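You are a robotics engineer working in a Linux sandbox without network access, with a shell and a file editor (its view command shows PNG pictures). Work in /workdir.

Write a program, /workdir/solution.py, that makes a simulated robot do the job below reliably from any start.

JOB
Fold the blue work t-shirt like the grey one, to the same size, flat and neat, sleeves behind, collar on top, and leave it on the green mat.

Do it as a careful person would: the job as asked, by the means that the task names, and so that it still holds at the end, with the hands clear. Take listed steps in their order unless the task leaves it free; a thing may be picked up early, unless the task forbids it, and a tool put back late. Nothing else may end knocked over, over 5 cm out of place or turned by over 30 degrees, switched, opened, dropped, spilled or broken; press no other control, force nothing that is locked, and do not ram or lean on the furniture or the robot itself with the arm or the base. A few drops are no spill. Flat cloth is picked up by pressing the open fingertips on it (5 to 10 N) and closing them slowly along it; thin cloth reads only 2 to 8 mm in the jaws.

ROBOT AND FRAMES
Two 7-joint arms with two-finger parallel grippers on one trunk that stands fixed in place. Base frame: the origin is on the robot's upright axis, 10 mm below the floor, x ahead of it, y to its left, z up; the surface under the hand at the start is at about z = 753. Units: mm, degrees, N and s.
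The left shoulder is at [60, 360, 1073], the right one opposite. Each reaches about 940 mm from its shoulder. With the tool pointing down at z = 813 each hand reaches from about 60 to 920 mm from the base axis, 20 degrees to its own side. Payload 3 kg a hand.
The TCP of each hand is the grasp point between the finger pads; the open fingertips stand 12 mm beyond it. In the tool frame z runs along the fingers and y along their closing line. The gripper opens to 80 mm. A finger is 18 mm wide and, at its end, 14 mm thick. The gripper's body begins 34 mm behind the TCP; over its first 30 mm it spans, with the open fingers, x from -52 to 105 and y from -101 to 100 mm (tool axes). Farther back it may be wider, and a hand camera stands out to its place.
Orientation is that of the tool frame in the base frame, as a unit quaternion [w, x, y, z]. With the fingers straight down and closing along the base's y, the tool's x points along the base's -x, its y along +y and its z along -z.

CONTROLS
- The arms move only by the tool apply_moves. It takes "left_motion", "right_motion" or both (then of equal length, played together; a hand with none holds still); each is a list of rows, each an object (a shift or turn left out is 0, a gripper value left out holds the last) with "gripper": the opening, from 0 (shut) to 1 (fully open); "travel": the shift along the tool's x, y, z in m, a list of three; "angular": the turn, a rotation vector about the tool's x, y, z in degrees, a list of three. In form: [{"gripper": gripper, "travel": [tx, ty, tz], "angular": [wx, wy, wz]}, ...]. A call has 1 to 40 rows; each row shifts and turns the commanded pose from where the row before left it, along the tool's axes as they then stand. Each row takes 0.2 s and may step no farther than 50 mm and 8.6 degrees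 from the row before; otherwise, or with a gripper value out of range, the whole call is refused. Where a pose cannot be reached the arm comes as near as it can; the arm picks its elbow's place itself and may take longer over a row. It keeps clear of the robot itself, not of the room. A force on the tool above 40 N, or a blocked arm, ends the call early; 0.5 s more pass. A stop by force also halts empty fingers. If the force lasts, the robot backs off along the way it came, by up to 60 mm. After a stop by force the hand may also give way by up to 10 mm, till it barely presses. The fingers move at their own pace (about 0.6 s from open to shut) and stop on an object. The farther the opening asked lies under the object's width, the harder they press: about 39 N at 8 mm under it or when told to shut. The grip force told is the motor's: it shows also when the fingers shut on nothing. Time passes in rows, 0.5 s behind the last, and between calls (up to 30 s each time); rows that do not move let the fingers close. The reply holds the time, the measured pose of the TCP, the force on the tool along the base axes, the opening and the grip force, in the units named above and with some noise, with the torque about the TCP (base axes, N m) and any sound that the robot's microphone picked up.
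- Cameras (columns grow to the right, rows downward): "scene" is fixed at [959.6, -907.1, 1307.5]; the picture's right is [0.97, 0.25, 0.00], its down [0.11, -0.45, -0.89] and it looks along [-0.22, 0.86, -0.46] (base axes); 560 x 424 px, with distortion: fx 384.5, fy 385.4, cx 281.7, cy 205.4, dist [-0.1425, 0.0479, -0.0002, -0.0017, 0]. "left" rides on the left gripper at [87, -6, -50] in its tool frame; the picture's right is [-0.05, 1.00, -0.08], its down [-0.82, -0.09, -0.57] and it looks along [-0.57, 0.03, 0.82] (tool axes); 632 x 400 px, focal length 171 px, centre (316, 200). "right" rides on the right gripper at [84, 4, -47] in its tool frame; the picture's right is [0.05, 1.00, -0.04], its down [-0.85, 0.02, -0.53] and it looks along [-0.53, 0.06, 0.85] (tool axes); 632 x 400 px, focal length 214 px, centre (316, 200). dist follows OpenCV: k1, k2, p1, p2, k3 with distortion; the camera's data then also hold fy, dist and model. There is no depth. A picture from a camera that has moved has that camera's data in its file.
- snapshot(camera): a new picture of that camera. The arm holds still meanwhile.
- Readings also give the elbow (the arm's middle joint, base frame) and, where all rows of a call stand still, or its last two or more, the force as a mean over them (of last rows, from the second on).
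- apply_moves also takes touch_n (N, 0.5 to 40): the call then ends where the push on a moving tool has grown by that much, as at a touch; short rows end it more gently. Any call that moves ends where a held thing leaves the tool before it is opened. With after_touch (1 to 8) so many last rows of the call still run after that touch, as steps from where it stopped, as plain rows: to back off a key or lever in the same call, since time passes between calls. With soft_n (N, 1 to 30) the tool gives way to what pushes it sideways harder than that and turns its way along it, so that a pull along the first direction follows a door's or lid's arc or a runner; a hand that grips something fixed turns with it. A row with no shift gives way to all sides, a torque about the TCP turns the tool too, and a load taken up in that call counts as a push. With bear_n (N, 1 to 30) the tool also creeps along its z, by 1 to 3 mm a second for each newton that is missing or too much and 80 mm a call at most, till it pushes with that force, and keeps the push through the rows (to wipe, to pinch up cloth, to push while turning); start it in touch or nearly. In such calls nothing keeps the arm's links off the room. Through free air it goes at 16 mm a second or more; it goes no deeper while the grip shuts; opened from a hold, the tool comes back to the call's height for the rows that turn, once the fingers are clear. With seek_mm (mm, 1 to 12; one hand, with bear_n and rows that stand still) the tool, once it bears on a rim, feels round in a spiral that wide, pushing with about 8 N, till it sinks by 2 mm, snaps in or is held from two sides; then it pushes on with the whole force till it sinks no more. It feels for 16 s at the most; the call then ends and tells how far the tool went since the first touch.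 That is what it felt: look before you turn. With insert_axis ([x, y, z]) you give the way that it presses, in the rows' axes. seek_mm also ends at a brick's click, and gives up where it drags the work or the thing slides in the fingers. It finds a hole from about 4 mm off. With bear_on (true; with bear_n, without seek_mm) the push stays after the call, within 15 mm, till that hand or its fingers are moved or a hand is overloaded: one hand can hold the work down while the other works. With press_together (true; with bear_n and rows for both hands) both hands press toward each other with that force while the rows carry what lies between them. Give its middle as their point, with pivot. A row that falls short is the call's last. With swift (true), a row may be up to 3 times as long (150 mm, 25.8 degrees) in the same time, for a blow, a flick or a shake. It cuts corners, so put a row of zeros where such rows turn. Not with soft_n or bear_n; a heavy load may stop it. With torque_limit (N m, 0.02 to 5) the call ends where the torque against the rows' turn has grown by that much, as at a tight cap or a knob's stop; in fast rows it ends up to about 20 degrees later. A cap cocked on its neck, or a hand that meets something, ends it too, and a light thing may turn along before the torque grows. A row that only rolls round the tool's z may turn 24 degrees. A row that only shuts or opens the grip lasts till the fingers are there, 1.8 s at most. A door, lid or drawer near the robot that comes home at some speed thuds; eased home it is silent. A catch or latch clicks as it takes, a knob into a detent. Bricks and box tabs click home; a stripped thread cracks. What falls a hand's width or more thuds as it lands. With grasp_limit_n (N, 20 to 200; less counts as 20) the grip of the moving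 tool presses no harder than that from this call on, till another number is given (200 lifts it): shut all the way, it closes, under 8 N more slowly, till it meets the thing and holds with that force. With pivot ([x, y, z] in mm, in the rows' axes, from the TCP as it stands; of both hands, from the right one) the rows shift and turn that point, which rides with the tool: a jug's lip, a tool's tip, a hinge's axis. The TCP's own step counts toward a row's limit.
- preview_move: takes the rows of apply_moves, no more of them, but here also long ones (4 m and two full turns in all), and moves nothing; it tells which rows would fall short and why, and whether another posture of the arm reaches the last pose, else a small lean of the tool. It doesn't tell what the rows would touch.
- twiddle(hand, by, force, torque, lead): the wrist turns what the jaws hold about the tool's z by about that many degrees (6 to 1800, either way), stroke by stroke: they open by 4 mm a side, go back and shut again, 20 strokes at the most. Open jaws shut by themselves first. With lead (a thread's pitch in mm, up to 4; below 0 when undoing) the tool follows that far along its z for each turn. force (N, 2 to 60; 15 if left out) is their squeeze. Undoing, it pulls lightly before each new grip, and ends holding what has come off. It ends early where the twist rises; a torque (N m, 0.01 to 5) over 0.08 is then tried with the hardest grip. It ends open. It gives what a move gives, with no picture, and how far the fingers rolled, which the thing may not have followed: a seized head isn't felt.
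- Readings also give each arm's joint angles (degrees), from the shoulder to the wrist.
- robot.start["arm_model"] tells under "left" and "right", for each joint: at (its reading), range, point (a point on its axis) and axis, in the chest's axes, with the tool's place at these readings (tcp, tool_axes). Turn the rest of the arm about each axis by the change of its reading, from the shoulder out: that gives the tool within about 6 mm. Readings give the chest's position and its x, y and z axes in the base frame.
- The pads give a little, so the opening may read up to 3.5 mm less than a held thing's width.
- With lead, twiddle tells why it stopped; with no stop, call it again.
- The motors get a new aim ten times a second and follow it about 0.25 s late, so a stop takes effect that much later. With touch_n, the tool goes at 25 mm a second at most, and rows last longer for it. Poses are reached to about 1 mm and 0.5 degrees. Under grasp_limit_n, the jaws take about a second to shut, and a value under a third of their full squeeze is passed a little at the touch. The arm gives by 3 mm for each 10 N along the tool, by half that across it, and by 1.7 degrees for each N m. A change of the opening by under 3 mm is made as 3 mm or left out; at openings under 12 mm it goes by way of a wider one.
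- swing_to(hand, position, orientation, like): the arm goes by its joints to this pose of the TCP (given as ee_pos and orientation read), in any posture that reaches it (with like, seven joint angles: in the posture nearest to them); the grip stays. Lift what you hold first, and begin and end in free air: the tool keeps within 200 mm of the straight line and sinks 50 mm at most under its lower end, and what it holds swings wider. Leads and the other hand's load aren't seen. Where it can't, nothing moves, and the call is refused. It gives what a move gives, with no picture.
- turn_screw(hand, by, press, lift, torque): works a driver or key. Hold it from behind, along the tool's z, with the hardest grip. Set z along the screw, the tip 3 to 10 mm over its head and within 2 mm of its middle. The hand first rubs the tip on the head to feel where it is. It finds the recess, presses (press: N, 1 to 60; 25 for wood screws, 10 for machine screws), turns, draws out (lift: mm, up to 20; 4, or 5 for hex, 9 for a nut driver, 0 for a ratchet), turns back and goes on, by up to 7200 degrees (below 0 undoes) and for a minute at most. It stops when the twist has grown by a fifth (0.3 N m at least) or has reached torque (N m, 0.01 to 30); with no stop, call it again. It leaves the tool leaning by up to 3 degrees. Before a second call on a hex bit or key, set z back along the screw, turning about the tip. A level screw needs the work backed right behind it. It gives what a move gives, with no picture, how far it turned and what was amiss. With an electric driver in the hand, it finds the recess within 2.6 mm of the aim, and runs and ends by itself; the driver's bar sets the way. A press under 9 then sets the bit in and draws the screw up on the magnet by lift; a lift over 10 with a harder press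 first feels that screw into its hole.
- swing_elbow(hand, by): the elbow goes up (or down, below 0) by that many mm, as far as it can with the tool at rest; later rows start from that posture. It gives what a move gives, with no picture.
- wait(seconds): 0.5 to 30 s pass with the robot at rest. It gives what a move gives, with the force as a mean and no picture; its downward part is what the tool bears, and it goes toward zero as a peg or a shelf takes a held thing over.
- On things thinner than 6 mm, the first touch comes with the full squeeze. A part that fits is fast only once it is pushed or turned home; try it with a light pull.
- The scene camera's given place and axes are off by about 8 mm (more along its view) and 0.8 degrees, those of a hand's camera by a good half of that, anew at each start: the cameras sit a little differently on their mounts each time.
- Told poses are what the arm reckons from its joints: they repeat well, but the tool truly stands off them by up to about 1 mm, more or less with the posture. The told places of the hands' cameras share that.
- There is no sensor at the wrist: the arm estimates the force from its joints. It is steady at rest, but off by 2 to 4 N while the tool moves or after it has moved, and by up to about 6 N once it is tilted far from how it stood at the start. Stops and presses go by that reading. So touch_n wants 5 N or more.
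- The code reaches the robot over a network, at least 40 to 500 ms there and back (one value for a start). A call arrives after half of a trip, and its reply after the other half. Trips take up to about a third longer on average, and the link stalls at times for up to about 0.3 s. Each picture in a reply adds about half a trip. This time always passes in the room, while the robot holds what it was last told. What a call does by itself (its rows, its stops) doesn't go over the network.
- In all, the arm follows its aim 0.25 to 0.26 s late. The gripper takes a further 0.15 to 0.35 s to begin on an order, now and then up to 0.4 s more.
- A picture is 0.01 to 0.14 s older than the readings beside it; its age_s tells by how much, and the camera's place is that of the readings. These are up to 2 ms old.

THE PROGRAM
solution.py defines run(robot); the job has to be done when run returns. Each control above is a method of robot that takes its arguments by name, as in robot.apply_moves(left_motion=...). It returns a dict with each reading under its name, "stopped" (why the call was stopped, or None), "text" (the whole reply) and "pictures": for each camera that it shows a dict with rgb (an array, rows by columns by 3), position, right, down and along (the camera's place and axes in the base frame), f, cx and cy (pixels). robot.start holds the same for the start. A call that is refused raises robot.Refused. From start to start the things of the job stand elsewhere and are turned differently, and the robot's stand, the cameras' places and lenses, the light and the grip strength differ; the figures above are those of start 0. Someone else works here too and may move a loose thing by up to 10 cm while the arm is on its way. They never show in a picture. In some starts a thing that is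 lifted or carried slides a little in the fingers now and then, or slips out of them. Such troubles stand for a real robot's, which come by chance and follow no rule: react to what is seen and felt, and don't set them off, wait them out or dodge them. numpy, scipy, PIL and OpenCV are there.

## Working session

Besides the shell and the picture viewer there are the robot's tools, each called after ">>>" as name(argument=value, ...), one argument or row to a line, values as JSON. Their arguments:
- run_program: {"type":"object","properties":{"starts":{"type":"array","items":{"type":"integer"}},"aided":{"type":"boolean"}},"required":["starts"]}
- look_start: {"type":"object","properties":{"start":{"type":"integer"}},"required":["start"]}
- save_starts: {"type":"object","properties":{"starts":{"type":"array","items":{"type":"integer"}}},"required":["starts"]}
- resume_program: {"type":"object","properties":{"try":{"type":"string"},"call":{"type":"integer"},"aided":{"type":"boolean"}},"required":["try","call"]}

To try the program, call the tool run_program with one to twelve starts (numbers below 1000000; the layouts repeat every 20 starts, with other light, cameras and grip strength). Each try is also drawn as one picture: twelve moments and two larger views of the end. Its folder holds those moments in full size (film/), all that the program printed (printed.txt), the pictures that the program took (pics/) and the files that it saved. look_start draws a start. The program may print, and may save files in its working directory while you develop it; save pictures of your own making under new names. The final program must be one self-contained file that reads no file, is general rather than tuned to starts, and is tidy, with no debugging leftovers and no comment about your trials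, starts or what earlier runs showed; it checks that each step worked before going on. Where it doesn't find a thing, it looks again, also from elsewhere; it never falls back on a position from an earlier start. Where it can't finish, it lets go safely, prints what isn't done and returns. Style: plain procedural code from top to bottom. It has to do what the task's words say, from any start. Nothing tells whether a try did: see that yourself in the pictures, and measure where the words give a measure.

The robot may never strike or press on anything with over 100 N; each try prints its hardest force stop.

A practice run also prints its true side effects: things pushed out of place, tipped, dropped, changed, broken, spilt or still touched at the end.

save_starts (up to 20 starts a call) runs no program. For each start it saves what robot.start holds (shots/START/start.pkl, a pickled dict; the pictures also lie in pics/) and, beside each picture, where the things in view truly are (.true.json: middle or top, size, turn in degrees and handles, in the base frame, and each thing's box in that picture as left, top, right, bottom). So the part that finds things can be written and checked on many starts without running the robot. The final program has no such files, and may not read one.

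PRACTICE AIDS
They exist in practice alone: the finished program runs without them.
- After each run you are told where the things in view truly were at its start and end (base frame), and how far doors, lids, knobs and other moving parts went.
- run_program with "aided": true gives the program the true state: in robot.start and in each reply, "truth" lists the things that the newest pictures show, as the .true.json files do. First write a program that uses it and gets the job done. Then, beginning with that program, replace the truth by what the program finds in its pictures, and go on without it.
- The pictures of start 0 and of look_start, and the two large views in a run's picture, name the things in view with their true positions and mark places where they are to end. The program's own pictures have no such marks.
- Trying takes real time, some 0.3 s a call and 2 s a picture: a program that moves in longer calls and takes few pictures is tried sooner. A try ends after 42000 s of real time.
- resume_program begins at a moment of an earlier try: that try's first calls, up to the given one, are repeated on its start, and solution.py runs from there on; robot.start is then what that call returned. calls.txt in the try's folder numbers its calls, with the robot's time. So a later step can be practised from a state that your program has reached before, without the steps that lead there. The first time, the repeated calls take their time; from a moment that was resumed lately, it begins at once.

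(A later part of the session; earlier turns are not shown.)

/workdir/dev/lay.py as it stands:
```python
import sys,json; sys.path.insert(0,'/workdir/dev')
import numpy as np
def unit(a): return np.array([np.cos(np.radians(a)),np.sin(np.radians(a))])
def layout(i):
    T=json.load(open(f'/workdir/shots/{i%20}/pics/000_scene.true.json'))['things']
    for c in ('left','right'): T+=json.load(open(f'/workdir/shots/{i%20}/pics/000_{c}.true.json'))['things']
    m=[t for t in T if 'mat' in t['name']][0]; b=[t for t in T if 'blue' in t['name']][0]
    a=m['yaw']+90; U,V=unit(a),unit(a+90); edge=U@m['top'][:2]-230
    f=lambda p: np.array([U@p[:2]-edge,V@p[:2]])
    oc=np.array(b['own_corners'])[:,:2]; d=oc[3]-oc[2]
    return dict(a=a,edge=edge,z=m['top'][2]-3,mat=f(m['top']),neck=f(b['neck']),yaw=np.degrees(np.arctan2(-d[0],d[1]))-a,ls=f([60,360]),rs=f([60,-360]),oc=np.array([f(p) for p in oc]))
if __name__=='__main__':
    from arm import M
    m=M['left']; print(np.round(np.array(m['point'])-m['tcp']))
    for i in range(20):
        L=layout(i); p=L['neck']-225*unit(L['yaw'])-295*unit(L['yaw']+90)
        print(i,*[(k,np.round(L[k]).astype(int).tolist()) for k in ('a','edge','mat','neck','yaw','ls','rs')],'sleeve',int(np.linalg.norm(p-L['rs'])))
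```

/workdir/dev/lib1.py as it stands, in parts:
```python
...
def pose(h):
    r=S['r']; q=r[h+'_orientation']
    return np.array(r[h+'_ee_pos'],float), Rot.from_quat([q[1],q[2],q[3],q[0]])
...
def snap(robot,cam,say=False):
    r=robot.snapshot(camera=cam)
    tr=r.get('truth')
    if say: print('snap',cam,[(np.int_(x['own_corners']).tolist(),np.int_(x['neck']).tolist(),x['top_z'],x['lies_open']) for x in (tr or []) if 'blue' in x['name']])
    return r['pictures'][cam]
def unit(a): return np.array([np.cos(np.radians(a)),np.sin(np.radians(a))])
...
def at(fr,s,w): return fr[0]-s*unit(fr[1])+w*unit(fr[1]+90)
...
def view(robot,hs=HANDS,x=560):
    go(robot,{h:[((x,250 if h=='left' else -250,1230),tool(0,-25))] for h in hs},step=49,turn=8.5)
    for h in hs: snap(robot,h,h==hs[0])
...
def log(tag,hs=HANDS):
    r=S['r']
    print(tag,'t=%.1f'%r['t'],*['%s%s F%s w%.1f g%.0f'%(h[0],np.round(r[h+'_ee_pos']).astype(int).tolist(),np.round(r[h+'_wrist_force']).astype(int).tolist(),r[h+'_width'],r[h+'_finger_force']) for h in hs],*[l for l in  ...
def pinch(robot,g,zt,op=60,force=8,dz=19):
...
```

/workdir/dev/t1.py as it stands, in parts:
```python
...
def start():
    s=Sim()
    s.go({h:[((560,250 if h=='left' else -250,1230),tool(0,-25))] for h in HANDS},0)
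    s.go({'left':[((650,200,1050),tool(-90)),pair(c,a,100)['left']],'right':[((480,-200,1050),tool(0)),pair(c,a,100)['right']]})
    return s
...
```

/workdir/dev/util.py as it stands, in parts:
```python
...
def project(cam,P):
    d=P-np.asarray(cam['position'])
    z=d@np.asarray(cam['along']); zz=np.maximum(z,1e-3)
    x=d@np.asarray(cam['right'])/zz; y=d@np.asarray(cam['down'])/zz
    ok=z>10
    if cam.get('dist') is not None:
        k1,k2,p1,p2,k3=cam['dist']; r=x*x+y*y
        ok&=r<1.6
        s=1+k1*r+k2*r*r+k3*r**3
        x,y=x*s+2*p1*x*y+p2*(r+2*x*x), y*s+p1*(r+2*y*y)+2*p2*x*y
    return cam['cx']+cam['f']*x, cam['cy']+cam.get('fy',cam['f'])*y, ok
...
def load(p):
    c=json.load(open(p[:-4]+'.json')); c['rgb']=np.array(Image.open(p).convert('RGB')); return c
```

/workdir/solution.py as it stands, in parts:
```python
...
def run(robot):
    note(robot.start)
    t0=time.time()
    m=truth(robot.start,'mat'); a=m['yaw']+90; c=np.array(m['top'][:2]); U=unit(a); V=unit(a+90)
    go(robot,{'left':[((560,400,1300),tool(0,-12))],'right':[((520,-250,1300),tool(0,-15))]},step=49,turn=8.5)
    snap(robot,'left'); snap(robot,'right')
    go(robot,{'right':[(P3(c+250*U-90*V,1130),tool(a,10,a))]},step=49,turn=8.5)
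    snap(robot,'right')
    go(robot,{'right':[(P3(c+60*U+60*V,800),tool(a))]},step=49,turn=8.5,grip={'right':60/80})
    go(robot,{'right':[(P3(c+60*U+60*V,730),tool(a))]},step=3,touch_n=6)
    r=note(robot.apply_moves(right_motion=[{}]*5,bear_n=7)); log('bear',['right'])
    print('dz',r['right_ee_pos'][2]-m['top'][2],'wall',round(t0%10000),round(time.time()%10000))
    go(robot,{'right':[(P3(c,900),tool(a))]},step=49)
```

```bash
cd /workdir && cat > dev/col.py <<'EOF'
import sys,glob; sys.path.insert(0,'/workdir/dev')
from util import *
from lay import *
for i in range(10):
    L=layout(i); a=L['a']; B=lambda p: np.r_[(L['edge']+p[0])*unit(a)+p[1]*unit(a+90),L['z']]
    for f in sorted(glob.glob(f'/workdir/runs/022_start{i}/pics/*.png'))[-3:-1]:
        c=load(f); l=np.log(cv2.GaussianBlur(c['rgb'].astype('f4'),(0,0),0.8)+6); o=''
        for n,p in (('sh',L['neck']+[-280,-120]),('mat',L['mat']),('tab',(680,L['mat'][1]+330)),('flo',(-70,-180)),('grey',(560,L['mat'][1]-50))):
            g=np.array([B(np.array(p)+[x,y]) for x in range(-30,31,4) for y in range(-30,31,4)]); u,v,ok=project(c,g)
            q=l[np.clip(v.astype(int),0,399),np.clip(u.astype(int),0,631)]
            b=q@[-1,-1,2]; gr=q@[-1.4,2,-.6]
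            o+=' %s b%5.2f±%.2f g%5.2f l%3d|'%(n,b.mean(),b.std(),gr.mean(),np.exp(q.mean()))
        print(i,f[-9:-8],o)
EOF
python3 dev/col.py
```

```text
0 _  sh b 0.80±0.02 g 0.45 l 68| mat b-0.26±0.01 g 0.95 l 77| tab b-0.72±0.01 g 0.28 l133| flo b-0.26±0.01 g 0.27 l 86| grey b-0.06±0.01 g 0.15 l111|
0 r  sh b 0.64±0.03 g 0.17 l 79| mat b-0.22±0.01 g 0.71 l 85| tab b-0.20±0.05 g 0.05 l 71| flo b-0.15±0.04 g 0.01 l 52| grey b-0.09±0.01 g-0.00 l120|
1 _  sh b 0.74±0.01 g 0.26 l 82| mat b-0.44±0.01 g 0.98 l 94| tab b-0.67±0.01 g 0.03 l141| flo b-0.25±0.02 g 0.10 l 63| grey b-0.11±0.01 g 0.08 l143|
1 r  sh b 0.57±0.03 g 0.07 l 87| mat b-0.41±0.01 g 0.76 l 99| tab b-0.63±0.01 g-0.10 l147| flo b-0.21±0.04 g-0.01 l 48| grey b-0.12±0.00 g-0.06 l134|
2 _  sh b 0.89±0.03 g 0.20 l 81| mat b-0.31±0.02 g 0.91 l 87| tab b-0.46±0.01 g-0.05 l169| flo b-0.01±0.01 g 0.07 l 96| grey b 0.02±0.01 g 0.00 l137|
2 r  sh b 0.66±0.03 g 0.20 l 81| mat b-0.47±0.02 g 0.83 l 90| tab b-0.50±0.01 g-0.09 l169| flo b-0.11±0.04 g-0.01 l 55| grey b-0.08±0.01 g-0.01 l133|
3 _  sh b 0.74±0.01 g 0.17 l 94| mat b-0.60±0.01 g 1.03 l 99| tab b-0.68±0.01 g 0.17 l203| flo b-0.27±0.01 g 0.14 l128| grey b-0.10±0.01 g 0.06 l151|
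3 r  sh b 0.76±0.03 g 0.10 l128| mat b-0.48±0.01 g 0.98 l129| tab b-0.25±0.09 g 0.08 l211| flo b-0.07±0.03 g 0.03 l 81| grey b 0.01±0.00 g 0.01 l196|
4 _  sh b 0.66±0.01 g 0.22 l 79| mat b-0.60±0.02 g 0.91 l 92| tab b-0.71±0.01 g 0.16 l163| flo b-0.31±0.01 g 0.14 l 98| grey b-0.07±0.01 g 0.05 l134|
4 r  sh b 0.40±0.04 g 0.22 l 71| mat b-0.92±0.03 g 1.10 l 70| tab b-1.11±0.02 g 0.23 l131| flo b-0.43±0.09 g 0.10 l 26| grey b-0.33±0.01 g 0.10 l105|
5 _  sh b 0.68±0.01 g 0.18 l 67| mat b-0.38±0.01 g 0.68 l 84| tab b-0.67±0.00 g 0.10 l156| flo b-0.42±0.01 g 0.00 l 86| grey b-0.31±0.01 g-0.01 l110|
5 r  sh b 0.48±0.03 g 0.30 l 66| mat b-0.38±0.01 g 0.73 l 82| tab b-0.53±0.01 g 0.18 l150| flo b-0.25±0.03 g 0.11 l 49| grey b-0.23±0.01 g 0.10 l104|
6 _  sh b 0.98±0.02 g 0.25 l 67| mat b-0.51±0.01 g 0.94 l 79| tab b-0.37±0.01 g 0.05 l154| flo b-0.07±0.01 g 0.05 l 88| grey b-0.00±0.01 g 0.05 l 99|
6 r  sh b 0.70±0.04 g 0.28 l 58| mat b-0.72±0.03 g 1.03 l 63| tab b-0.44±0.13 g 0.11 l120| flo b-0.14±0.06 g 0.12 l 38| grey b-0.16±0.02 g 0.12 l 85|
7 _  sh b 0.39±0.02 g 0.29 l 66| mat b-0.62±0.01 g 0.89 l 71| tab b-0.71±0.00 g 0.15 l157| flo b-0.48±0.05 g 0.13 l 42| grey b-0.38±0.01 g 0.11 l110|
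7 r  sh b 0.52±0.02 g 0.24 l 70| mat b-0.48±0.01 g 0.83 l 76| tab b-0.48±0.09 g 0.08 l 74| flo b-0.24±0.04 g 0.09 l 34| grey b-0.18±0.01 g 0.04 l111|
8 _  sh b 0.76±0.02 g 0.07 l 69| mat b-0.46±0.02 g 0.73 l 76| tab b-0.99±0.01 g 0.16 l133| flo b-0.44±0.11 g 0.03 l 38| grey b-0.38±0.01 g 0.02 l111|
8 r  sh b 0.78±0.04 g-0.04 l 71| mat b-0.22±0.02 g 0.59 l 73| tab b-0.70±0.02 g 0.09 l130| flo b-0.23±0.06 g-0.06 l 33| grey b-0.16±0.01 g-0.05 l103|
9 _  sh b 0.74±0.03 g 0.09 l 77| mat b-0.42±0.02 g 0.62 l 85| tab b-0.72±0.02 g 0.05 l149| flo b-0.24±0.02 g-0.04 l 98| grey b-0.12±0.02 g-0.05 l121|
9 r  sh b 0.63±0.02 g 0.20 l 84| mat b-0.44±0.01 g 0.72 l 88| tab b-0.33±0.17 g 0.10 l 82| flo b-0.19±0.03 g 0.07 l 47| grey b-0.13±0.02 g 0.06 l132|
```

```bash
cd /workdir && cat > dev/sol.py <<'EOF'
"""Fold the blue t-shirt like the grey one and leave it on the green mat.

The shirt stays face up. For each fold both hands pinch the ends of the fold
line and lift it until the part to be hidden hangs free; laid down again in a
sweep, that part ends underneath.

All planning is in the table frame, in mm and degrees: u from the table's front
edge inward, v to the left, z up from the table top. A hand's waypoint is
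(u, v, z, yaw, pitch, roll); values left out are 0.
"""
from types import SimpleNamespace

import cv2
import numpy as np
from scipy import ndimage
from scipy.optimize import least_squares
from scipy.spatial.transform import Rotation

HANDS = ("left", "right")
SHOULDERS = {"left": (60, 360, 1073), "right": (60, -360, 1073)}
FINGERS_DOWN = Rotation.from_matrix(np.diag([-1.0, 1.0, -1.0]))
WRIST_BACK, WRIST_SIDE, WRIST_REACH = 207, 88, 695
UPRIGHT_REACH, LEANING_REACH = 765, 835
FINGERTIP = 12
ROUGH_TABLE_Z = 745
MAT_THICKNESS = 3

PINCH_OPENING, PINCH_FORCE = 60, 8
HOVER = 100

CELL = 2.0
MAP_CORNER = np.array([-300.0, -800.0])
MAP = np.stack(np.meshgrid(np.arange(-300, 1100, CELL), np.arange(-800, 1100, CELL), indexing="ij"), -1)

# Half the upper outline of a t-shirt, from the neck to the armpit: (down, outward).
HALF_OUTLINE = np.array([(3, 0), (-2, 45), (-19, 77), (-2, 93), (39, 208), (151, 375), (283, 293), (263, 245)], float)
SHIRT_LENGTH = 660
HEM_TAPER = 20    # each side fold lies this much farther in at the hem, to stay hidden
FOLD_ROLL = 15    # the first side fold rolls outward this much while the second is laid


def unit(heading):
    return np.array([np.cos(np.radians(heading)), np.sin(np.radians(heading))])


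def heading_of(vector):
    return np.degrees(np.arctan2(vector[1], vector[0]))


def length(vector):
    return np.linalg.norm(vector, axis=-1)


def turned(points, angle):
    return np.asarray(points) @ np.array([unit(angle), unit(angle + 90)])


def wrapped(angle):
    return (angle + 180) % 360 - 180


# ---------------------------------------------------------------- moving

def to_table(job, point):
    return job.turn.inv().apply(np.asarray(point, float) - job.origin)


def shoulder(job, hand):
    return to_table(job, SHOULDERS[hand])


def measured_pose(job, hand):
    orientation = Rotation.from_quat(np.roll(job.reading[hand + "_orientation"], -1))
    return to_table(job, job.reading[hand + "_ee_pos"]), job.turn.inv() * orientation


def force(job, hand):
    return job.turn.inv().apply(job.reading[hand + "_wrist_force"])


def opening(job, hand):
    return job.reading[hand + "_width"]


def waypoint(values):
    return np.pad(np.asarray(values, float), (0, 6 - len(values)))


def pose_of(job, hand, point):
    """The tool's pose at a waypoint; it leans outward where the arm is short, inward near the shoulder."""
    position, (yaw, pitch, roll) = point[:3], point[3:]
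    upright = Rotation.from_euler("ZXY", [yaw, roll, -pitch], degrees=True) * FINGERS_DOWN
    away = position - shoulder(job, hand)
    axis = np.append(unit(heading_of(away) - 90), 0)
    inward = np.interp(length(away[:2]), [220, 325], [25, 0]) * np.interp(position[2], [100, 300], [1, 0])
    leans = Rotation.from_rotvec(np.outer(np.arange(-inward, 75, 0.5), axis), degrees=True)
    fingers = leans.apply(upright.apply([0, 0, 1]))
    wrist = away - WRIST_BACK * fingers
    along = (wrist * fingers).sum(1)
    stretch = np.hypot(along, np.sqrt(length(wrist) ** 2 - along ** 2) - WRIST_SIDE)
    return position, leans[int(np.argmin(np.maximum(stretch, WRIST_REACH)))] * upright


def row_between(start, end):
    back = start[1].inv()
    return {"travel": (back.apply(end[0] - start[0]) / 1000).tolist(),
            "angular": (back * end[1]).as_rotvec(degrees=True).tolist()}


def rows_needed(start, end, step):
    return max(length(end[0] - start[0]) / step, np.degrees((start[1].inv() * end[1]).magnitude()) / 8)


def fine_path(job, ways, step):
    """Cuts the hands' waypoints into steps of about one row each."""
    path, last = [], {hand: job.at[hand] for hand in ways}
    for points in zip(*ways.values()):
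        goal = dict(zip(ways, map(waypoint, points)))
        count = max(max(rows_needed(pose_of(job, hand, last[hand]), pose_of(job, hand, goal[hand]), step),
                        abs(goal[hand][3] - last[hand][3]) / 8) for hand in ways)
        for part in np.linspace(0, 1, int(count) + 2)[1:]:
            path.append({hand: last[hand] + (goal[hand] - last[hand]) * part for hand in ways})
        last = goal
    return path


def rows_along(job, path):
    """Rows from the measured poses along the path, and for each row the step it belongs to."""
    last = {hand: measured_pose(job, hand) for hand in path[0]}
    rows, steps = {hand: [] for hand in last}, []
    for index, points in enumerate(path):
        goal = {hand: pose_of(job, hand, points[hand]) for hand in last}
        count = int(max(rows_needed(last[hand], goal[hand], 46) for hand in last) / 1.06) + 1
        for hand, (position, rotation) in last.items():
            swing = (rotation.inv() * goal[hand][1]).as_rotvec()
            poses = [(position + (goal[hand][0] - position) * part, rotation * Rotation.from_rotvec(swing * part))
                     for part in np.linspace(0, 1, count + 1)]
            rows[hand] += [row_between(a, b) for a, b in zip(poses, poses[1:])]
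        steps += [index] * count
        last = goal
    return rows, steps


def play(job, rows, **options):
    job.reading = job.robot.apply_moves(**{hand + "_motion": rows[hand] for hand in rows}, **options)


def move(job, ways, step=45, grip=None):
    """Takes the hands through their waypoints together, going on after an early end of a call."""
    path, setbacks = fine_path(job, ways, step), 0
    while path:
        rows, steps = rows_along(job, path)
        if grip is not None:
            for hand in ways:
                rows[hand][0]["gripper"] = grip / 80
        play(job, {hand: rows[hand][:40] for hand in ways})
        here = {hand: measured_pose(job, hand) for hand in ways}
        misses = [max(rows_needed(here[hand], pose_of(job, hand, points[hand]), 12) for hand in ways)
                  for points in path[:steps[:40][-1] + 1]]
        arrived = misses[-1] < 1
        done = len(misses) - 1 if arrived else int(np.argmin(misses))
        job.at.update(path[done])
        path = path[done + 1:] if arrived else path[done + 1:] or path[-1:]
        check_grips(job)
        setbacks += not arrived
        if setbacks > 5:
            raise RuntimeError("an arm cannot follow its path")


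def shift(job, offsets, **options):
    move(job, {hand: [job.at[hand] + waypoint(offset)] for hand, offset in offsets.items()}, **options)


def check_grips(job):
    for hand in job.holding:
        if opening(job, hand) < 1.0:
            raise RuntimeError("the cloth slipped from the %s hand" % hand)


def pinch(job, hands, height, least):
    """Presses the hovering hands on the cloth and shuts them; True if each holds `least` mm of it."""
    move(job, {hand: [(*job.at[hand][:2], surface(job, job.at[hand][:2]) + z, *job.at[hand][3:])
                      for z in (height + 12, height)] for hand in hands}, grip=PINCH_OPENING)
    for _ in range(4):
        play(job, {hand: [{"gripper": PINCH_OPENING / 80}] * 4 for hand in hands}, bear_n=PINCH_FORCE)
        if all(4.5 < force(job, hand)[2] < 14 for hand in hands):
            break
    stages = [46, 32, 18, 0]
    for _ in range(4):
        play(job, {hand: [{"gripper": width / 80} for width in stages] for hand in hands},
             bear_n=PINCH_FORCE, grasp_limit_n=100)
        widest = max(opening(job, hand) for hand in hands)
        if not job.reading["stopped"] and widest < 14:
            break
        stages = [width for width in stages if width < widest - 4] or [0]
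    return [hand for hand in hands if opening(job, hand) < least]


def take(job, hands, height, least):
    """Pinches until every hand has enough cloth, each new try a little farther from the cloth's edge."""
    empty = pinch(job, hands, height, least)
    for _ in range(3):
        if not empty:
            break
        release(job, empty, PINCH_OPENING)
        shift(job, {hand: 5 * unit(job.at[hand][3]) for hand in empty})
        empty = pinch(job, empty, height, least)
    job.holding |= set(hands)
    check_grips(job)


def release(job, hands, width=36):
    job.holding -= set(hands)
    play(job, {hand: [{"gripper": width / 80}] for hand in hands})
    shift(job, {hand: (0, 0, 70) for hand in hands}, step=25)


def tighten(job):
    """Parts the hands until the cloth between them is just taut; returns their distance."""
    for _ in range(5):
        line = job.at["left"][:3] - job.at["right"][:3]
        along = line / length(line)
        tension = (force(job, "right") - force(job, "left")) @ along / 2
        if 2 <= tension <= 5:
            break
        shift(job, {"left": along * np.clip(2.2 * (3.5 - tension), -8, 7)})
    return length(job.at["left"][:3] - job.at["right"][:3])


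# ---------------------------------------------------------------- seeing

def top_view(job, hand, height):
    """A new picture of a hand's camera, mapped on the level plane at that height: log colours, and what it covers."""
    camera = job.robot.snapshot(camera=hand)["pictures"][hand]
    eye = to_table(job, camera["position"])
    rays = (np.dstack([MAP, np.full(MAP.shape[:2], height)]) - eye).astype("f4")
    axes = job.turn.inv().apply([camera["right"], camera["down"], camera["along"]])
    x, y, depth = np.moveaxis(rays @ axes.T.astype("f4"), -1, 0)
    scale = camera["f"] / np.maximum(depth, 1)
    columns, lines = (camera["cx"] + x * scale).astype("f4"), (camera["cy"] + y * scale).astype("f4")
    picture = np.log(cv2.GaussianBlur(np.asarray(camera["rgb"], "f4"), (0, 0), 0.6) + 6)
    colours = cv2.remap(picture, columns, lines, cv2.INTER_LINEAR)
    seen = (depth > 1) & (columns > 1) & (lines > 1) & (columns < picture.shape[1] - 2) & (lines < picture.shape[0] - 2)
    position, rotation = measured_pose(job, hand)
    past_fingers = np.cross(rotation.apply([0, 1, 0]), position + rotation.apply([13, 0, 15]) - eye)
    return colours, seen & (rays @ past_fingers > 0)


def blueness(colours):
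    return colours @ np.float32([-1, -1, 2])


def largest_patch(mask):
    labels, count = ndimage.label(cv2.morphologyEx(mask.astype("u1"), cv2.MORPH_OPEN, np.ones((3, 3))))
    if not count:
        return np.zeros_like(mask)
    return ndimage.binary_fill_holes(labels == 1 + np.argmax(np.bincount(labels.ravel())[1:]))


def area(mask):
    return mask.sum() * CELL ** 2


def outline_of(mask):
    contours, _ = cv2.findContours(mask.astype("u1"), cv2.RETR_EXTERNAL, cv2.CHAIN_APPROX_NONE)
    return max(contours, key=len)[:, 0, ::-1] * CELL + MAP_CORNER


def box_of(mask):
    """The smallest rectangle round a patch: middle, heading within 45 degrees of u, (depth, width), share filled."""
    middle, size, heading = cv2.minAreaRect(outline_of(mask).astype("f4"))
    quarters = round(heading / 90)
    size = np.array(size[::-1] if quarters % 2 else size) + CELL
    return SimpleNamespace(middle=np.array(middle), heading=heading - 90 * quarters, size=size,
                           fill=area(mask) / size.prod())


def surface(job, point):
    return MAT_THICKNESS * all(abs(turned(point - job.mat.middle, -job.mat.heading)) < job.mat.size / 2 + 30)


def find_mat(job):
    for place in ((520, -250), (560, -380), (480, -130)):
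        above = to_table(job, (*place, 1300))
        move(job, {"right": [(*above, 0, -15)]}, grip=80)
        colours, seen = top_view(job, "right", MAT_THICKNESS)
        seen &= length(MAP - above[:2]) < 560
        green = colours @ np.float32([-1.4, 2, -0.6])
        patch = largest_patch(seen & (green > np.percentile(green[seen], 93) - 0.28))
        if area(patch) > 90000 and box_of(patch).fill > 0.92:
            return box_of(patch), colours, seen
    raise RuntimeError("the green mat was not found")


def find_table(job):
    """Sets the table frame: heading from the mat, height by touching it, front edge from the picture."""
    move(job, {"left": [(560, 400, 550, 0, -12)], "right": [(520, -250, 550, 0, -15)]})
    mat = find_mat(job)[0]
    spot = mat.middle + turned((50, 0), mat.heading)
    move(job, {"right": [(*spot, 55, mat.heading)]}, grip=PINCH_OPENING)
    play(job, {"right": [{"travel": [0, 0, 0.003]}] * 30}, touch_n=6)
    if not job.reading["stopped"]:
        raise RuntimeError("the table was not felt under the mat")
    play(job, {"right": [{}] * 5}, bear_n=7)
    job.origin[2] = job.reading["right_ee_pos"][2] - FINGERTIP - MAT_THICKNESS
    job.turn = Rotation.from_euler("z", mat.heading, degrees=True)
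    note_places(job)
    job.mat, colours, seen = find_mat(job)
    strip = abs(MAP[0, :, 1] - job.mat.middle[1]) < job.mat.size[1] / 2 + 90
    strip &= abs(MAP[0, :, 1] - job.mat.middle[1]) > job.mat.size[1] / 2 + 15
    profile = np.median(colours[:, strip], axis=1)
    index = int((job.mat.middle[0] - MAP_CORNER[0]) / CELL)
    while index > 4 and abs(profile[index - 4] - profile[index]).max() < 0.15:
        index -= 1
    edge = MAP[index - 4, 0, 0]
    job.origin += job.turn.apply([edge, 0, 0])
    job.mat.middle[0] -= edge
    note_places(job)


def note_places(job):
    """Takes the hands' waypoints from their readings, for hands that point roughly down."""
    for hand in HANDS:
        position, rotation = measured_pose(job, hand)
        yaw, roll, pitch = (rotation * FINGERS_DOWN.inv()).as_euler("ZXY", degrees=True)
        job.at[hand] = waypoint((*position, yaw, -pitch, roll))


def find_model(job):
    """The rectangle of the folded grey shirt: a compact patch on the table, darker and less warm than it."""
    for offset in ((130, -40), (160, -140), (100, 60)):
        move(job, {"right": [(*(job.mat.middle + offset), 430, 0, 10)]}, grip=80)
        colours, seen = top_view(job, "right", 12)
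        relative = MAP - job.mat.middle
        seen &= (relative[..., 0] > job.mat.size[0] / 2 + 8) & (relative[..., 0] < 640)
        seen &= (relative[..., 1] > -370) & (relative[..., 1] < 450)
        warmth = ndimage.gaussian_filter(colours @ np.float32([1, 1, -1.2]), 0.7)
        low, high = np.percentile(warmth[seen], [12, 65])
        dull = (seen & (warmth < (low + high) / 2)).astype("u1")
        patch = largest_patch(cv2.morphologyEx(ndimage.binary_fill_holes(dull).astype("u1"), cv2.MORPH_OPEN, np.ones((5, 5))))
        if area(patch) > 40000:
            box = box_of(patch)
            if box.fill > 0.85 and 220 < min(box.size) and max(box.size) < 430:
                return box
    raise RuntimeError("the folded grey shirt was not found")


def blue_view(job, hand, height):
    colours, seen = top_view(job, hand, height)
    blue = blueness(colours)
    seen &= MAP[..., 1] > job.mat.middle[1] - job.mat.size[1] / 2 - 130
    if hand not in job.blue:
        job.blue[hand] = np.percentile(blue[seen & (abs(MAP[..., 0] - 350) < 350)], 92) - 0.4
    return seen & (blue > job.blue[hand]), seen


def look(job, places, height=5):
    """The blue shirt as the hands see it from above these places; each spot is taken from the nearest view."""
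    for lift in (0, 70):
        move(job, {hand: [(*place, 490 + lift, 0, -15)] for hand, place in places.items()})
        mask, nearest = np.zeros(MAP.shape[:2], bool), np.full(MAP.shape[:2], np.inf)
        for hand, place in places.items():
            blue, seen = blue_view(job, hand, height)
            distance = np.where(seen, length(MAP - place), np.inf)
            mask = np.where(distance < nearest, blue, mask)
            nearest = np.minimum(distance, nearest)
        mask = largest_patch(mask)
        if area(mask) > 40000:
            return mask
    raise RuntimeError("the blue shirt was not found")


def hover(job, points, mask, height=5):
    """Brings the hands over their pinches and aims them by a close look; False if the shirt lies otherwise by now."""
    move(job, {hand: [(*point[:2], HOVER, *point[2:])] for hand, point in points.items()}, grip=PINCH_OPENING)
    half, search = 60, 15
    offsets = np.stack(np.mgrid[-search:search + 1, -search:search + 1], -1) * CELL
    for hand, point in points.items():
        blue, seen = blue_view(job, hand, height)
        i, j = np.rint((np.array(point[:2]) - MAP_CORNER) / CELL).astype(int)
        near, wide = (np.s_[i - r:i + r, j - r:j + r] for r in (half, half + search))
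        blue = ndimage.binary_fill_holes(blue[near])
        weights = seen[near] * (1 - 2 * blue.astype("f4"))
        mismatch = cv2.matchTemplate(mask[wide].astype("f4"), weights, cv2.TM_CCORR) + blue.sum()
        best = np.unravel_index(np.argmin(mismatch + 0.6 * length(offsets) ** 2), mismatch.shape)
        if length(offsets[best]) > 22 or mismatch[best] > 0.1 * seen[near].sum():
            return False
        job.at[hand] = job.at[hand] + waypoint(offsets[best])
    return True


def on_shirt(shirt, down, left):
    return shirt.neck + shirt.scale * turned(np.stack([-np.asarray(down, float), left], -1), shirt.heading)


def fit_shirt(mask):
    """Lays the t-shirt's upper outline on the patch: neck, heading of the collar, scale, share of it that fits."""
    corners = np.vstack([HALF_OUTLINE[:0:-1] * (1, -1), HALF_OUTLINE])
    run_length = np.append(0, np.cumsum(length(np.diff(corners, axis=0))))
    down, left = (np.interp(np.arange(0, run_length[-1], 12), run_length, values) for values in corners.T)
    inside = mask.astype("u1")
    distance = CELL * (cv2.distanceTransform(inside, cv2.DIST_L2, 5) - cv2.distanceTransform(1 - inside, cv2.DIST_L2, 5))

    def shirt_of(values):
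        return SimpleNamespace(neck=values[:2], heading=values[2], scale=values[3])

    def gaps(values):
        cells = (on_shirt(shirt_of(values), down, left) - MAP_CORNER) / CELL
        return ndimage.map_coordinates(distance, cells.T, output=float, order=1, mode="nearest")

    def refine(values, tolerance):
        return least_squares(gaps, values, loss="cauchy", f_scale=tolerance, x_scale=[1, 1, 0.2, 0.004], max_nfev=25,
                             bounds=([-np.inf] * 3 + [0.88], [np.inf] * 3 + [1.12]))

    middle = MAP[mask].mean(0)
    guesses = sorted((np.array([*(middle + 250 * unit(heading)), heading, 1.0]) for heading in range(-180, 180, 8)),
                     key=lambda values: np.minimum(abs(gaps(values)), 60).sum())
    best = min((refine(refine(guess, 25).x, 4) for guess in guesses[:6]), key=lambda fit: fit.cost)
    shirt = shirt_of(best.x)
    shirt.match = np.mean(abs(best.fun) < 8)
    return shirt


def hem_corner(mask, shirt):
    """The hem's corner on the left, and the directions from it along the hem and along the side seam."""
    outline = outline_of(mask)
    ahead, left = turned(outline - shirt.neck, -shirt.heading).T
    index = np.argmax(np.where(ahead < -330 * shirt.scale, left + 0.25 * ahead, -np.inf))
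    sides = [outline[(index + 35 * way) % len(outline)] - outline[(index + 5 * way) % len(outline)] for way in (1, -1)]
    seam, hem = sorted((side / length(side) for side in sides), key=lambda side: side @ unit(shirt.heading))
    return outline[index], hem, seam


def edge_point(mask, point, heading, band=14):
    """Where the patch ends when followed from the point along the heading."""
    ahead, aside = turned(MAP[mask] - point, -heading).T
    ends = [ahead[abs(aside - offset) <= CELL].max(initial=-np.inf) for offset in np.linspace(-band, band, 7)]
    if not np.isfinite(np.median(ends)):
        raise RuntimeError("the shirt does not lie as it should")
    return point + np.median(ends) * unit(heading)


def long_edge(mask, side):
    """The far (side 1) or near (-1) edge of a shirt that lies along the table, as u over v."""
    columns = np.flatnonzero(mask.any(0))[35:-25]
    u = side * np.where(mask[:, columns], side * MAP[:, columns, 0], -np.inf).max(0)
    v = MAP[0, columns, 1]
    return np.poly1d(least_squares(lambda line: np.polyval(line, v) - u, np.polyfit(v, u, 1), loss="soft_l1", f_scale=4).x)


# ---------------------------------------------------------------- the folds' paths

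def lane_middle(job):
    """Where along the table the shirt is folded: in front of the robot, within both hands' reach."""
    return 10 - 6 * job.turn.as_rotvec(degrees=True)[2]


def spread_path(job):
    left, right = (job.at[hand] for hand in HANDS)
    hem, collar = lane_middle(job) + 265, lane_middle(job) - 315
    lift = {"left": [(*left[:2], 80, left[3]), (120, hem + 10, 380, 35), (-20, hem, 600, -15)],
            "right": [(*right[:2], 60, right[3]), (200, collar + 75, 300, 115), (-20, collar, 520, 90)]}
    lay = {"left": [(-20, hem, 480, -15), (380, hem, 100, -5), (480, hem - 4, 24, -5)],
           "right": [(-20, collar, 400, 90), (360, collar, 32, 90), (375, collar, 26, 90)]}
    return lift, lay


def taut_pair(origin, heading, span, collar_way, hem_way):
    """Waypoints for hands `span` apart along the table; the ways give (ahead of the origin, z) for each end."""
    ways = {"left": [], "right": []}
    for (ahead, z), (hem_ahead, hem_z) in zip(collar_way, hem_way):
        aside = np.sqrt(span ** 2 - (hem_ahead - ahead) ** 2 - (hem_z - z) ** 2)
        ways["right"].append((*(origin + turned((ahead, 0), heading)), z, heading + 90))
        ways["left"].append((*(origin + turned((hem_ahead, aside), heading)), hem_z, heading - 90))
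    return ways


def close_pair(points, half_span):
    """Waypoints for hands that lean toward each other; a point is (u, v, z, heading from right to left, splay, roll)."""
    ways = {"left": [], "right": []}
    for u, v, z, heading, splay, roll in points:
        ways["left"].append((*((u, v) + half_span * unit(heading)), z, heading - 180, 0.4 * splay, roll))
        ways["right"].append((*((u, v) - half_span * unit(heading)), z, heading, 0.6 * splay))
    return ways


def splay_for(job, heading):
    return np.clip(20 - 0.8 * (heading + job.turn.as_rotvec(degrees=True)[2]), 12, 30)


def halving_path(job, middle, heading, half_span, drop):
    """From the pinch on the strip up, round and down on the mat, with the collar trailing at the back."""
    splay = splay_for(job, heading)
    u, v = middle
    front = job.mat.middle[0] - drop / 2 + 18
    side = job.mat.middle[1] + np.clip(-250 - job.mat.middle[1], 0, 35)
    back = front + drop - 5
    lift = [(u, v, 32, heading, splay, 0), (u, v - 30, 140, heading, splay, 15), (u, v - 90, 260, heading + 8, splay, 35),
            (u, v - 130, drop - 15, heading + 22, splay, 42), (u, (v + side - 130) / 2, drop + 35, 50, 10, 30),
            (back, side, drop + 35, 90, 8, 20)]
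    lay = [(back, side, drop, 90, 8, 20), (front + 175, side, 195, 90, 8, 0), (front, side, 36, 90, 8, 0)]
    return close_pair(lift, half_span), close_pair(lay, half_span)


# ---------------------------------------------------------------- the steps

def shoulder_pinch(job, shirt):
    left = (job.width / 2 - FOLD_ROLL) / shirt.scale
    return on_shirt(shirt, np.interp(left, *HALF_OUTLINE[3:6].T[::-1]) + 27, left)


def plan_drag(job, mask, shirt, hand, grasp):
    """Where to pull the grasped sleeve, and how far the shirt will turn as it trails behind."""
    cloth = MAP[mask][::40]
    lead = heading_of(grasp - cloth.mean(0))
    plans = []
    for goal in np.mgrid[50:400:15, -560:300:15].reshape(2, -1).T:
        if not 330 < length(goal - shoulder(job, hand)[:2]) < UPRIGHT_REACH or goal[1] < job.mat.middle[1] - 270:
            continue
        bend = np.radians(wrapped(lead - heading_of(goal - grasp)))
        turn = np.degrees(2 * np.arctan(np.tan(bend / 2) * np.exp(-length(goal - grasp) / 400)) - bend)
        target = goal + turned(shoulder_pinch(job, shirt) - grasp, turn)
        too_far = max(length(target - shoulder(job, "right")[:2]) - UPRIGHT_REACH + 20, 0)
        overhang = np.mean((goal + turned(cloth - grasp, turn))[:, 0] < 0)
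        cost = too_far + 600 * overhang + 0.05 * length(goal - grasp) + 0.05 * (shirt.heading + turn + 20) ** 2
        plans.append((cost + max(target[0] - 440, 0), turn, goal))
    return min(plans, key=lambda plan: plan[0])[1:]


def drag(job, mask, shirt):
    """Slides the shirt by its right sleeve toward the middle, where both hands reach it."""
    grasp = on_shirt(shirt, 205, -288)
    hand = "right" if length(grasp - shoulder(job, "right")[:2]) < LEANING_REACH else "left"
    away = grasp - shoulder(job, hand)[:2]
    yaw = shirt.heading - 30 if length(away) < UPRIGHT_REACH - 15 else heading_of(away)
    turn, goal = plan_drag(job, mask, shirt, hand, grasp)
    if hand == "right":
        move(job, {"left": [(300, 480, 490, 0, -15)]})
    if hover(job, {hand: (*grasp, yaw)}, mask):
        take(job, [hand], 18, 1.5)
        move(job, {hand: [(*job.at[hand][:2], 35, yaw), (*goal, 35, yaw + turn), (*goal, 24, yaw + turn)]}, step=35)
        release(job, [hand], 45)
        return MAP[mask].mean(0) + goal - grasp
    return MAP[mask].mean(0)


def take_left_side(job):
    """Ends with the left shoulder in the right hand and the hem's left corner in the left hand."""
    middle = np.array([300, 400])
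    for _ in range(7):
        mask = look(job, {"left": (300, max(middle[1], 220)), "right": (300, min(middle[1] - 200, -140))})
        shirt = fit_shirt(mask)
        middle = MAP[mask].mean(0)
        if shirt.match < 0.5:
            continue
        top = shoulder_pinch(job, shirt)
        if length(top - shoulder(job, "right")[:2]) > UPRIGHT_REACH:
            middle = drag(job, mask, shirt)
            continue
        corner, hem, seam = hem_corner(mask, shirt)
        yaw = min(heading_of(-hem), 105 - job.turn.as_rotvec(degrees=True)[2])
        if hover(job, {"left": (*(corner + 42 * seam + 24 * hem), yaw), "right": (*top, shirt.heading + 180)}, mask):
            take(job, HANDS, 18, 2.9)
            return shirt
    raise RuntimeError("the shirt's shoulder and hem could not be taken")


def spread(job):
    """Hangs the shirt from its left side and draws it flat over the table's edge; the right hand keeps its hold."""
    for ways in spread_path(job):
        move(job, ways, step=35)
    release(job, ["left"], 45)


def fold_far_side(job, shirt):
    flap = HALF_OUTLINE[-1, 1] * shirt.scale - job.width / 2 + HEM_TAPER + FOLD_ROLL
    for _ in range(3):
        mask = look(job, {"left": (300, lane_middle(job) + 240)})
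        outline = outline_of(mask)
        corner = outline[np.argmax(outline.sum(1))]
        point = edge_point(mask, corner - (flap, 0), 90) - (0, 28)
        if hover(job, {"left": (*point, -92)}, mask):
            break
    else:
        raise RuntimeError("the hem was not found")
    take(job, ["left"], 18, 2.9)
    origin = np.array([0, job.at["right"][1]])
    slack = (SHIRT_LENGTH - 20) * shirt.scale - 62
    move(job, taut_pair(origin, 0, slack - 10, [(360, 60)], [(340, 60)]))
    move(job, taut_pair(origin, 0, slack, [(100, 300)], [(100, 260)]), step=35)
    span = tighten(job)
    move(job, taut_pair(origin, 0, span, [(115, 255), (260, 120), (370, 45), (440, 26)],
                        [(115, 205), (260, 85), (370, 45), (430, 24)]), step=35)
    release(job, HANDS)


def look_at_lane(job, height):
    return look(job, {"left": (300, lane_middle(job) + 220), "right": (300, lane_middle(job) - 280)}, height)


def fold_near_side(job):
    width = job.width - FOLD_ROLL
    hem_width = width - 2 * HEM_TAPER
    for _ in range(3):
        mask = look_at_lane(job, 6)
        far = long_edge(mask, 1)
        heading = -np.degrees(np.arctan(far[1]))
        on_edge = np.array([far(lane_middle(job)), lane_middle(job)])
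        top = edge_point(mask, on_edge - width * unit(heading), heading - 90) + 27 * unit(heading + 90)
        hem = edge_point(mask, on_edge - hem_width * unit(heading), heading + 90) - 26 * unit(heading + 90)
        if hover(job, {"left": (*hem, heading - 90), "right": (*top, heading + 90)}, mask):
            break
    else:
        raise RuntimeError("the shirt's near side was not found")
    take(job, HANDS, 18, 2.9)
    origin = job.at["right"][:2] + width * unit(heading)
    span = length(job.at["left"][:2] - job.at["right"][:2])
    move(job, taut_pair(origin, heading, span, [(12 - width, 60), (-160, 200), (-55, width - 5)],
                        [(12 - hem_width, 55), (-130, 160), (-40, hem_width - 20)]), step=35)
    span = tighten(job)
    move(job, taut_pair(origin, heading, span, [(-60, width - 30), (-190, 120), (-width - 10, 50), (-width - 2 * FOLD_ROLL, 26)],
                        [(-45, 150), (-150, 80), (-hem_width - 10, 45), (-hem_width - 2 * FOLD_ROLL, 24)]), step=35)
    release(job, HANDS)


def fold_in_half(job):
    for _ in range(3):
        mask = look_at_lane(job, 10)
        far, near = long_edge(mask, 1), long_edge(mask, -1)
        axis = (far + near) / 2
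        heading = -np.degrees(np.arctan(axis[1]))
        middle = np.array([axis(0), 0])
        middle += (((outline_of(mask) - middle) @ unit(heading + 90)).min() + job.length) * unit(heading + 90)
        half_span = max((far - near)(middle[1]) / 2 - 55, 72)
        ways = close_pair([(*middle, HOVER, heading, splay_for(job, heading), 0)], half_span)
        move(job, {"left": [(middle[0] + 50, middle[1] + 200, 300, -90)], "right": [(middle[0] - 100, middle[1] - 200, 300)]})
        if hover(job, {hand: np.delete(ways[hand][0], 2) for hand in HANDS}, mask, 10):
            break
    else:
        raise RuntimeError("the middle of the shirt was not found")
    take(job, HANDS, 21, 5.5)
    line = job.at["left"][:2] - job.at["right"][:2]
    for ways in halving_path(job, job.at["right"][:2] + line / 2, heading, length(line) / 2 + 3, job.length):
        move(job, ways, step=30)
    release(job, HANDS, 40)
    shift(job, {"left": (60, 220, 150, 40), "right": (60, -60, 150, -40)})


def start_job(robot):
    job = SimpleNamespace(robot=robot, reading=robot.start, origin=np.array([0.0, 0.0, ROUGH_TABLE_Z]),
                          turn=Rotation.identity(), at={}, holding=set(), blue={})
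    note_places(job)
    return job


def run(robot):
    job = start_job(robot)
    find_table(job)
    job.width, job.length = sorted(find_model(job).size)
    shirt = take_left_side(job)
    spread(job)
    fold_far_side(job, shirt)
    fold_near_side(job)
    fold_in_half(job)
EOF
cat > dev/kin.py <<'EOF'
import sys; sys.path.insert(0,'/workdir/dev')
import numpy as np, sol, arm
from sol import *
from lay import layout
class K:
    def __init__(s): s.q={h:np.array(arm.M[h]['at'],float) for h in HANDS}; s.reset()
    def reset(s): s.err=0;s.gap=999;s.j6=999;s.lim=999
    def read(s):
        r={'stopped':None}
        for h in HANDS:
            x,X,_,_=arm.fk(h,s.q[h]); r[h+'_ee_pos']=x; r[h+'_orientation']=np.roll(Rotation.from_matrix(X).as_quat(),1); r[h+'_width']=5
        return r
def kmove(job,ways,step=45,grip=None):
    k=job.robot
    for pts in fine_path(job,ways,45):
        for h in pts:
            p,R=pose_of(job,h,pts[h]); k.q[h],e=arm.ik(h,k.q[h],job.turn.apply(p)+job.origin,job.turn*R); k.err=max(k.err,e); k.j6=min(k.j6,k.q[h][5])
            lo,hi=np.array(arm.M[h]['range']).T; k.lim=min(k.lim,np.minimum(k.q[h]-lo,hi-k.q[h]).min())
        k.gap=min(k.gap,arm.gap(k.q['left'],k.q['right']))
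        job.at.update(pts)
    job.reading=k.read()
sol.move=kmove
POLY=[(3,0),(-19,77),(-2,93),(39,208),(151,375),(283,293),(263,245),(338,242),(392,327),(516,249),(375,-247),(263,-245),(283,-293),(151,-375),(39,-208),(-2,-93),(-19,-77)]
def mask_of(sh):
    m=np.zeros(MAP.shape[:2],'u1'); P=(on_shirt(sh,*np.array(POLY,float).T)-MAP_CORNER)/CELL
    cv2.fillPoly(m,[np.int32(P[:,::-1].round())],1); return m>0
def dry(job,sh,move,rep,dz=0):
    down=lambda hs,z: move(job,{h:[(*job.at[h][:2],z,*job.at[h][3:])] for h in hs})
    lk=lambda pl: move(job,{h:[(*p,490,0,-15)] for h,p in pl.items()})
    hv=lambda pts: move(job,{h:[(*p[:2],HOVER,*p[2:])] for h,p in pts.items()})
    middle=np.array([300,400])
    for k in range(4):
        lk({"left": (300, max(middle[1], 220)), "right": (300, min(middle[1] - 200, -140))}); rep('look')
        mask=mask_of(sh); top=shoulder_pinch(job,sh)
        if length(top - shoulder(job, "right")[:2]) <= UPRIGHT_REACH: break
        grasp = on_shirt(sh, 205, -288)
        hand = "right" if length(grasp - shoulder(job, "right")[:2]) < LEANING_REACH else "left"
        away = grasp - shoulder(job, hand)[:2]
        yaw = sh.heading - 30 if length(away) < UPRIGHT_REACH - 15 else heading_of(away)
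        turn, goal = plan_drag(job, mask, sh, hand, grasp)
        if hand == "right": move(job, {"left": [(300, 480, 490, 0, -15)]})
        hv({hand:(*grasp,yaw)}); down([hand],16); move(job,{hand:[(*goal,24,yaw+turn)]}); down([hand],94)
        sh.neck=goal+turned(sh.neck-grasp,turn); sh.heading+=turn; middle=MAP[mask].mean(0)+goal-grasp
        m2=mask_of(sh); rep('drag %s %s h%d G%s oh%.2f'%(hand[0],goal,sh.heading,np.int_(shoulder_pinch(job,sh)),np.mean(MAP[m2][:,0]<0)),1)
    corner, hem, seam = hem_corner(mask, sh)
    yaw = min(heading_of(-hem), 105 - job.turn.as_rotvec(degrees=True)[2])
    hv({"left": (*(corner + 42 * seam + 24 * hem), yaw), "right": (*top, sh.heading + 180)}); down(HANDS,16)
    rep('take d%d'%length(job.at['left'][:2]-shoulder(job,'left')[:2]),1)
    for w in spread_path(job): move(job,w); rep('spread')
    L=lane_middle(job); down(['left'],94); lk({'left':(300,L+240)}); hv({'left':(360,L+260,-92)}); down(['left'],16)
    o=np.array([0,job.at['right'][1]])
    move(job,taut_pair(o,0,590,[(100,300),(115, 255), (260, 120), (370, 45), (440, 26)],[(100,260),(115, 205), (260, 85), (370, 45), (430, 24)])); down(HANDS,94); rep('A')
    lane={"left": (300, L + 220), "right": (300, L - 280)}
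    lk(lane); hv({'left':(215,L+275,-90),'right':(180,L-315,90)}); down(HANDS,16); rep('Bp d%d'%length(job.at['right'][:2]-shoulder(job,'right')[:2]))
    move(job,taut_pair(np.array([445,L-315]),0,590,[(-55,260),(-190,120),(-295,26)],[(-40,205),(-150,80),(-255,24)])); down(HANDS,94); rep('B')
    lk(lane); middle=np.array([295,L-5]); 
    move(job, {"left": [(middle[0] + 50, middle[1] + 200, 300, -90)], "right": [(middle[0] - 100, middle[1] - 200, 300)]})
    move(job,close_pair([(*middle,HOVER,0,splay_for(job,0),0)],74)); down(HANDS,18); rep('Hp')
    for n,w in enumerate(halving_path(job,middle,0,77,368)):
        for i in range(len(w['left'])): move(job,{h:[w[h][i]] for h in HANDS}); rep('H%d%d'%(n,i))
    down(HANDS,106); move(job,{h:[job.at[h]+waypoint(o)] for h,o in {"left": (60, 220, 150, 40), "right": (60, -60, 150, -40)}.items()}); rep('out')
if __name__=='__main__':
  for i in (map(int,sys.argv[1:]) if sys.argv[1:] else range(20)):
    L=layout(i); k=K()
    job=SimpleNamespace(robot=k,reading=k.read(),origin=np.r_[L['edge']*unit(L['a']),L['z']],turn=Rotation.from_euler('z',L['a'],degrees=True),at={},holding=set(),width=280,length=368,mat=SimpleNamespace(middle=L['mat'],heading=0,size=np.array([430,440.])))
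    note_places(job); out=[]
    def rep(n,always=0):
        bad=k.err>3 or k.gap<12 or k.lim<2
        if bad or always: out.append(n+(' [e%d g%d l%d]'%(k.err,k.gap,k.lim) if bad else ''))
        k.reset()
    dry(job,SimpleNamespace(neck=L['neck'],heading=L['yaw'],scale=1),kmove,rep)
    print(i,'; '.join(out))
EOF
time python3 dev/kin.py
```

```text
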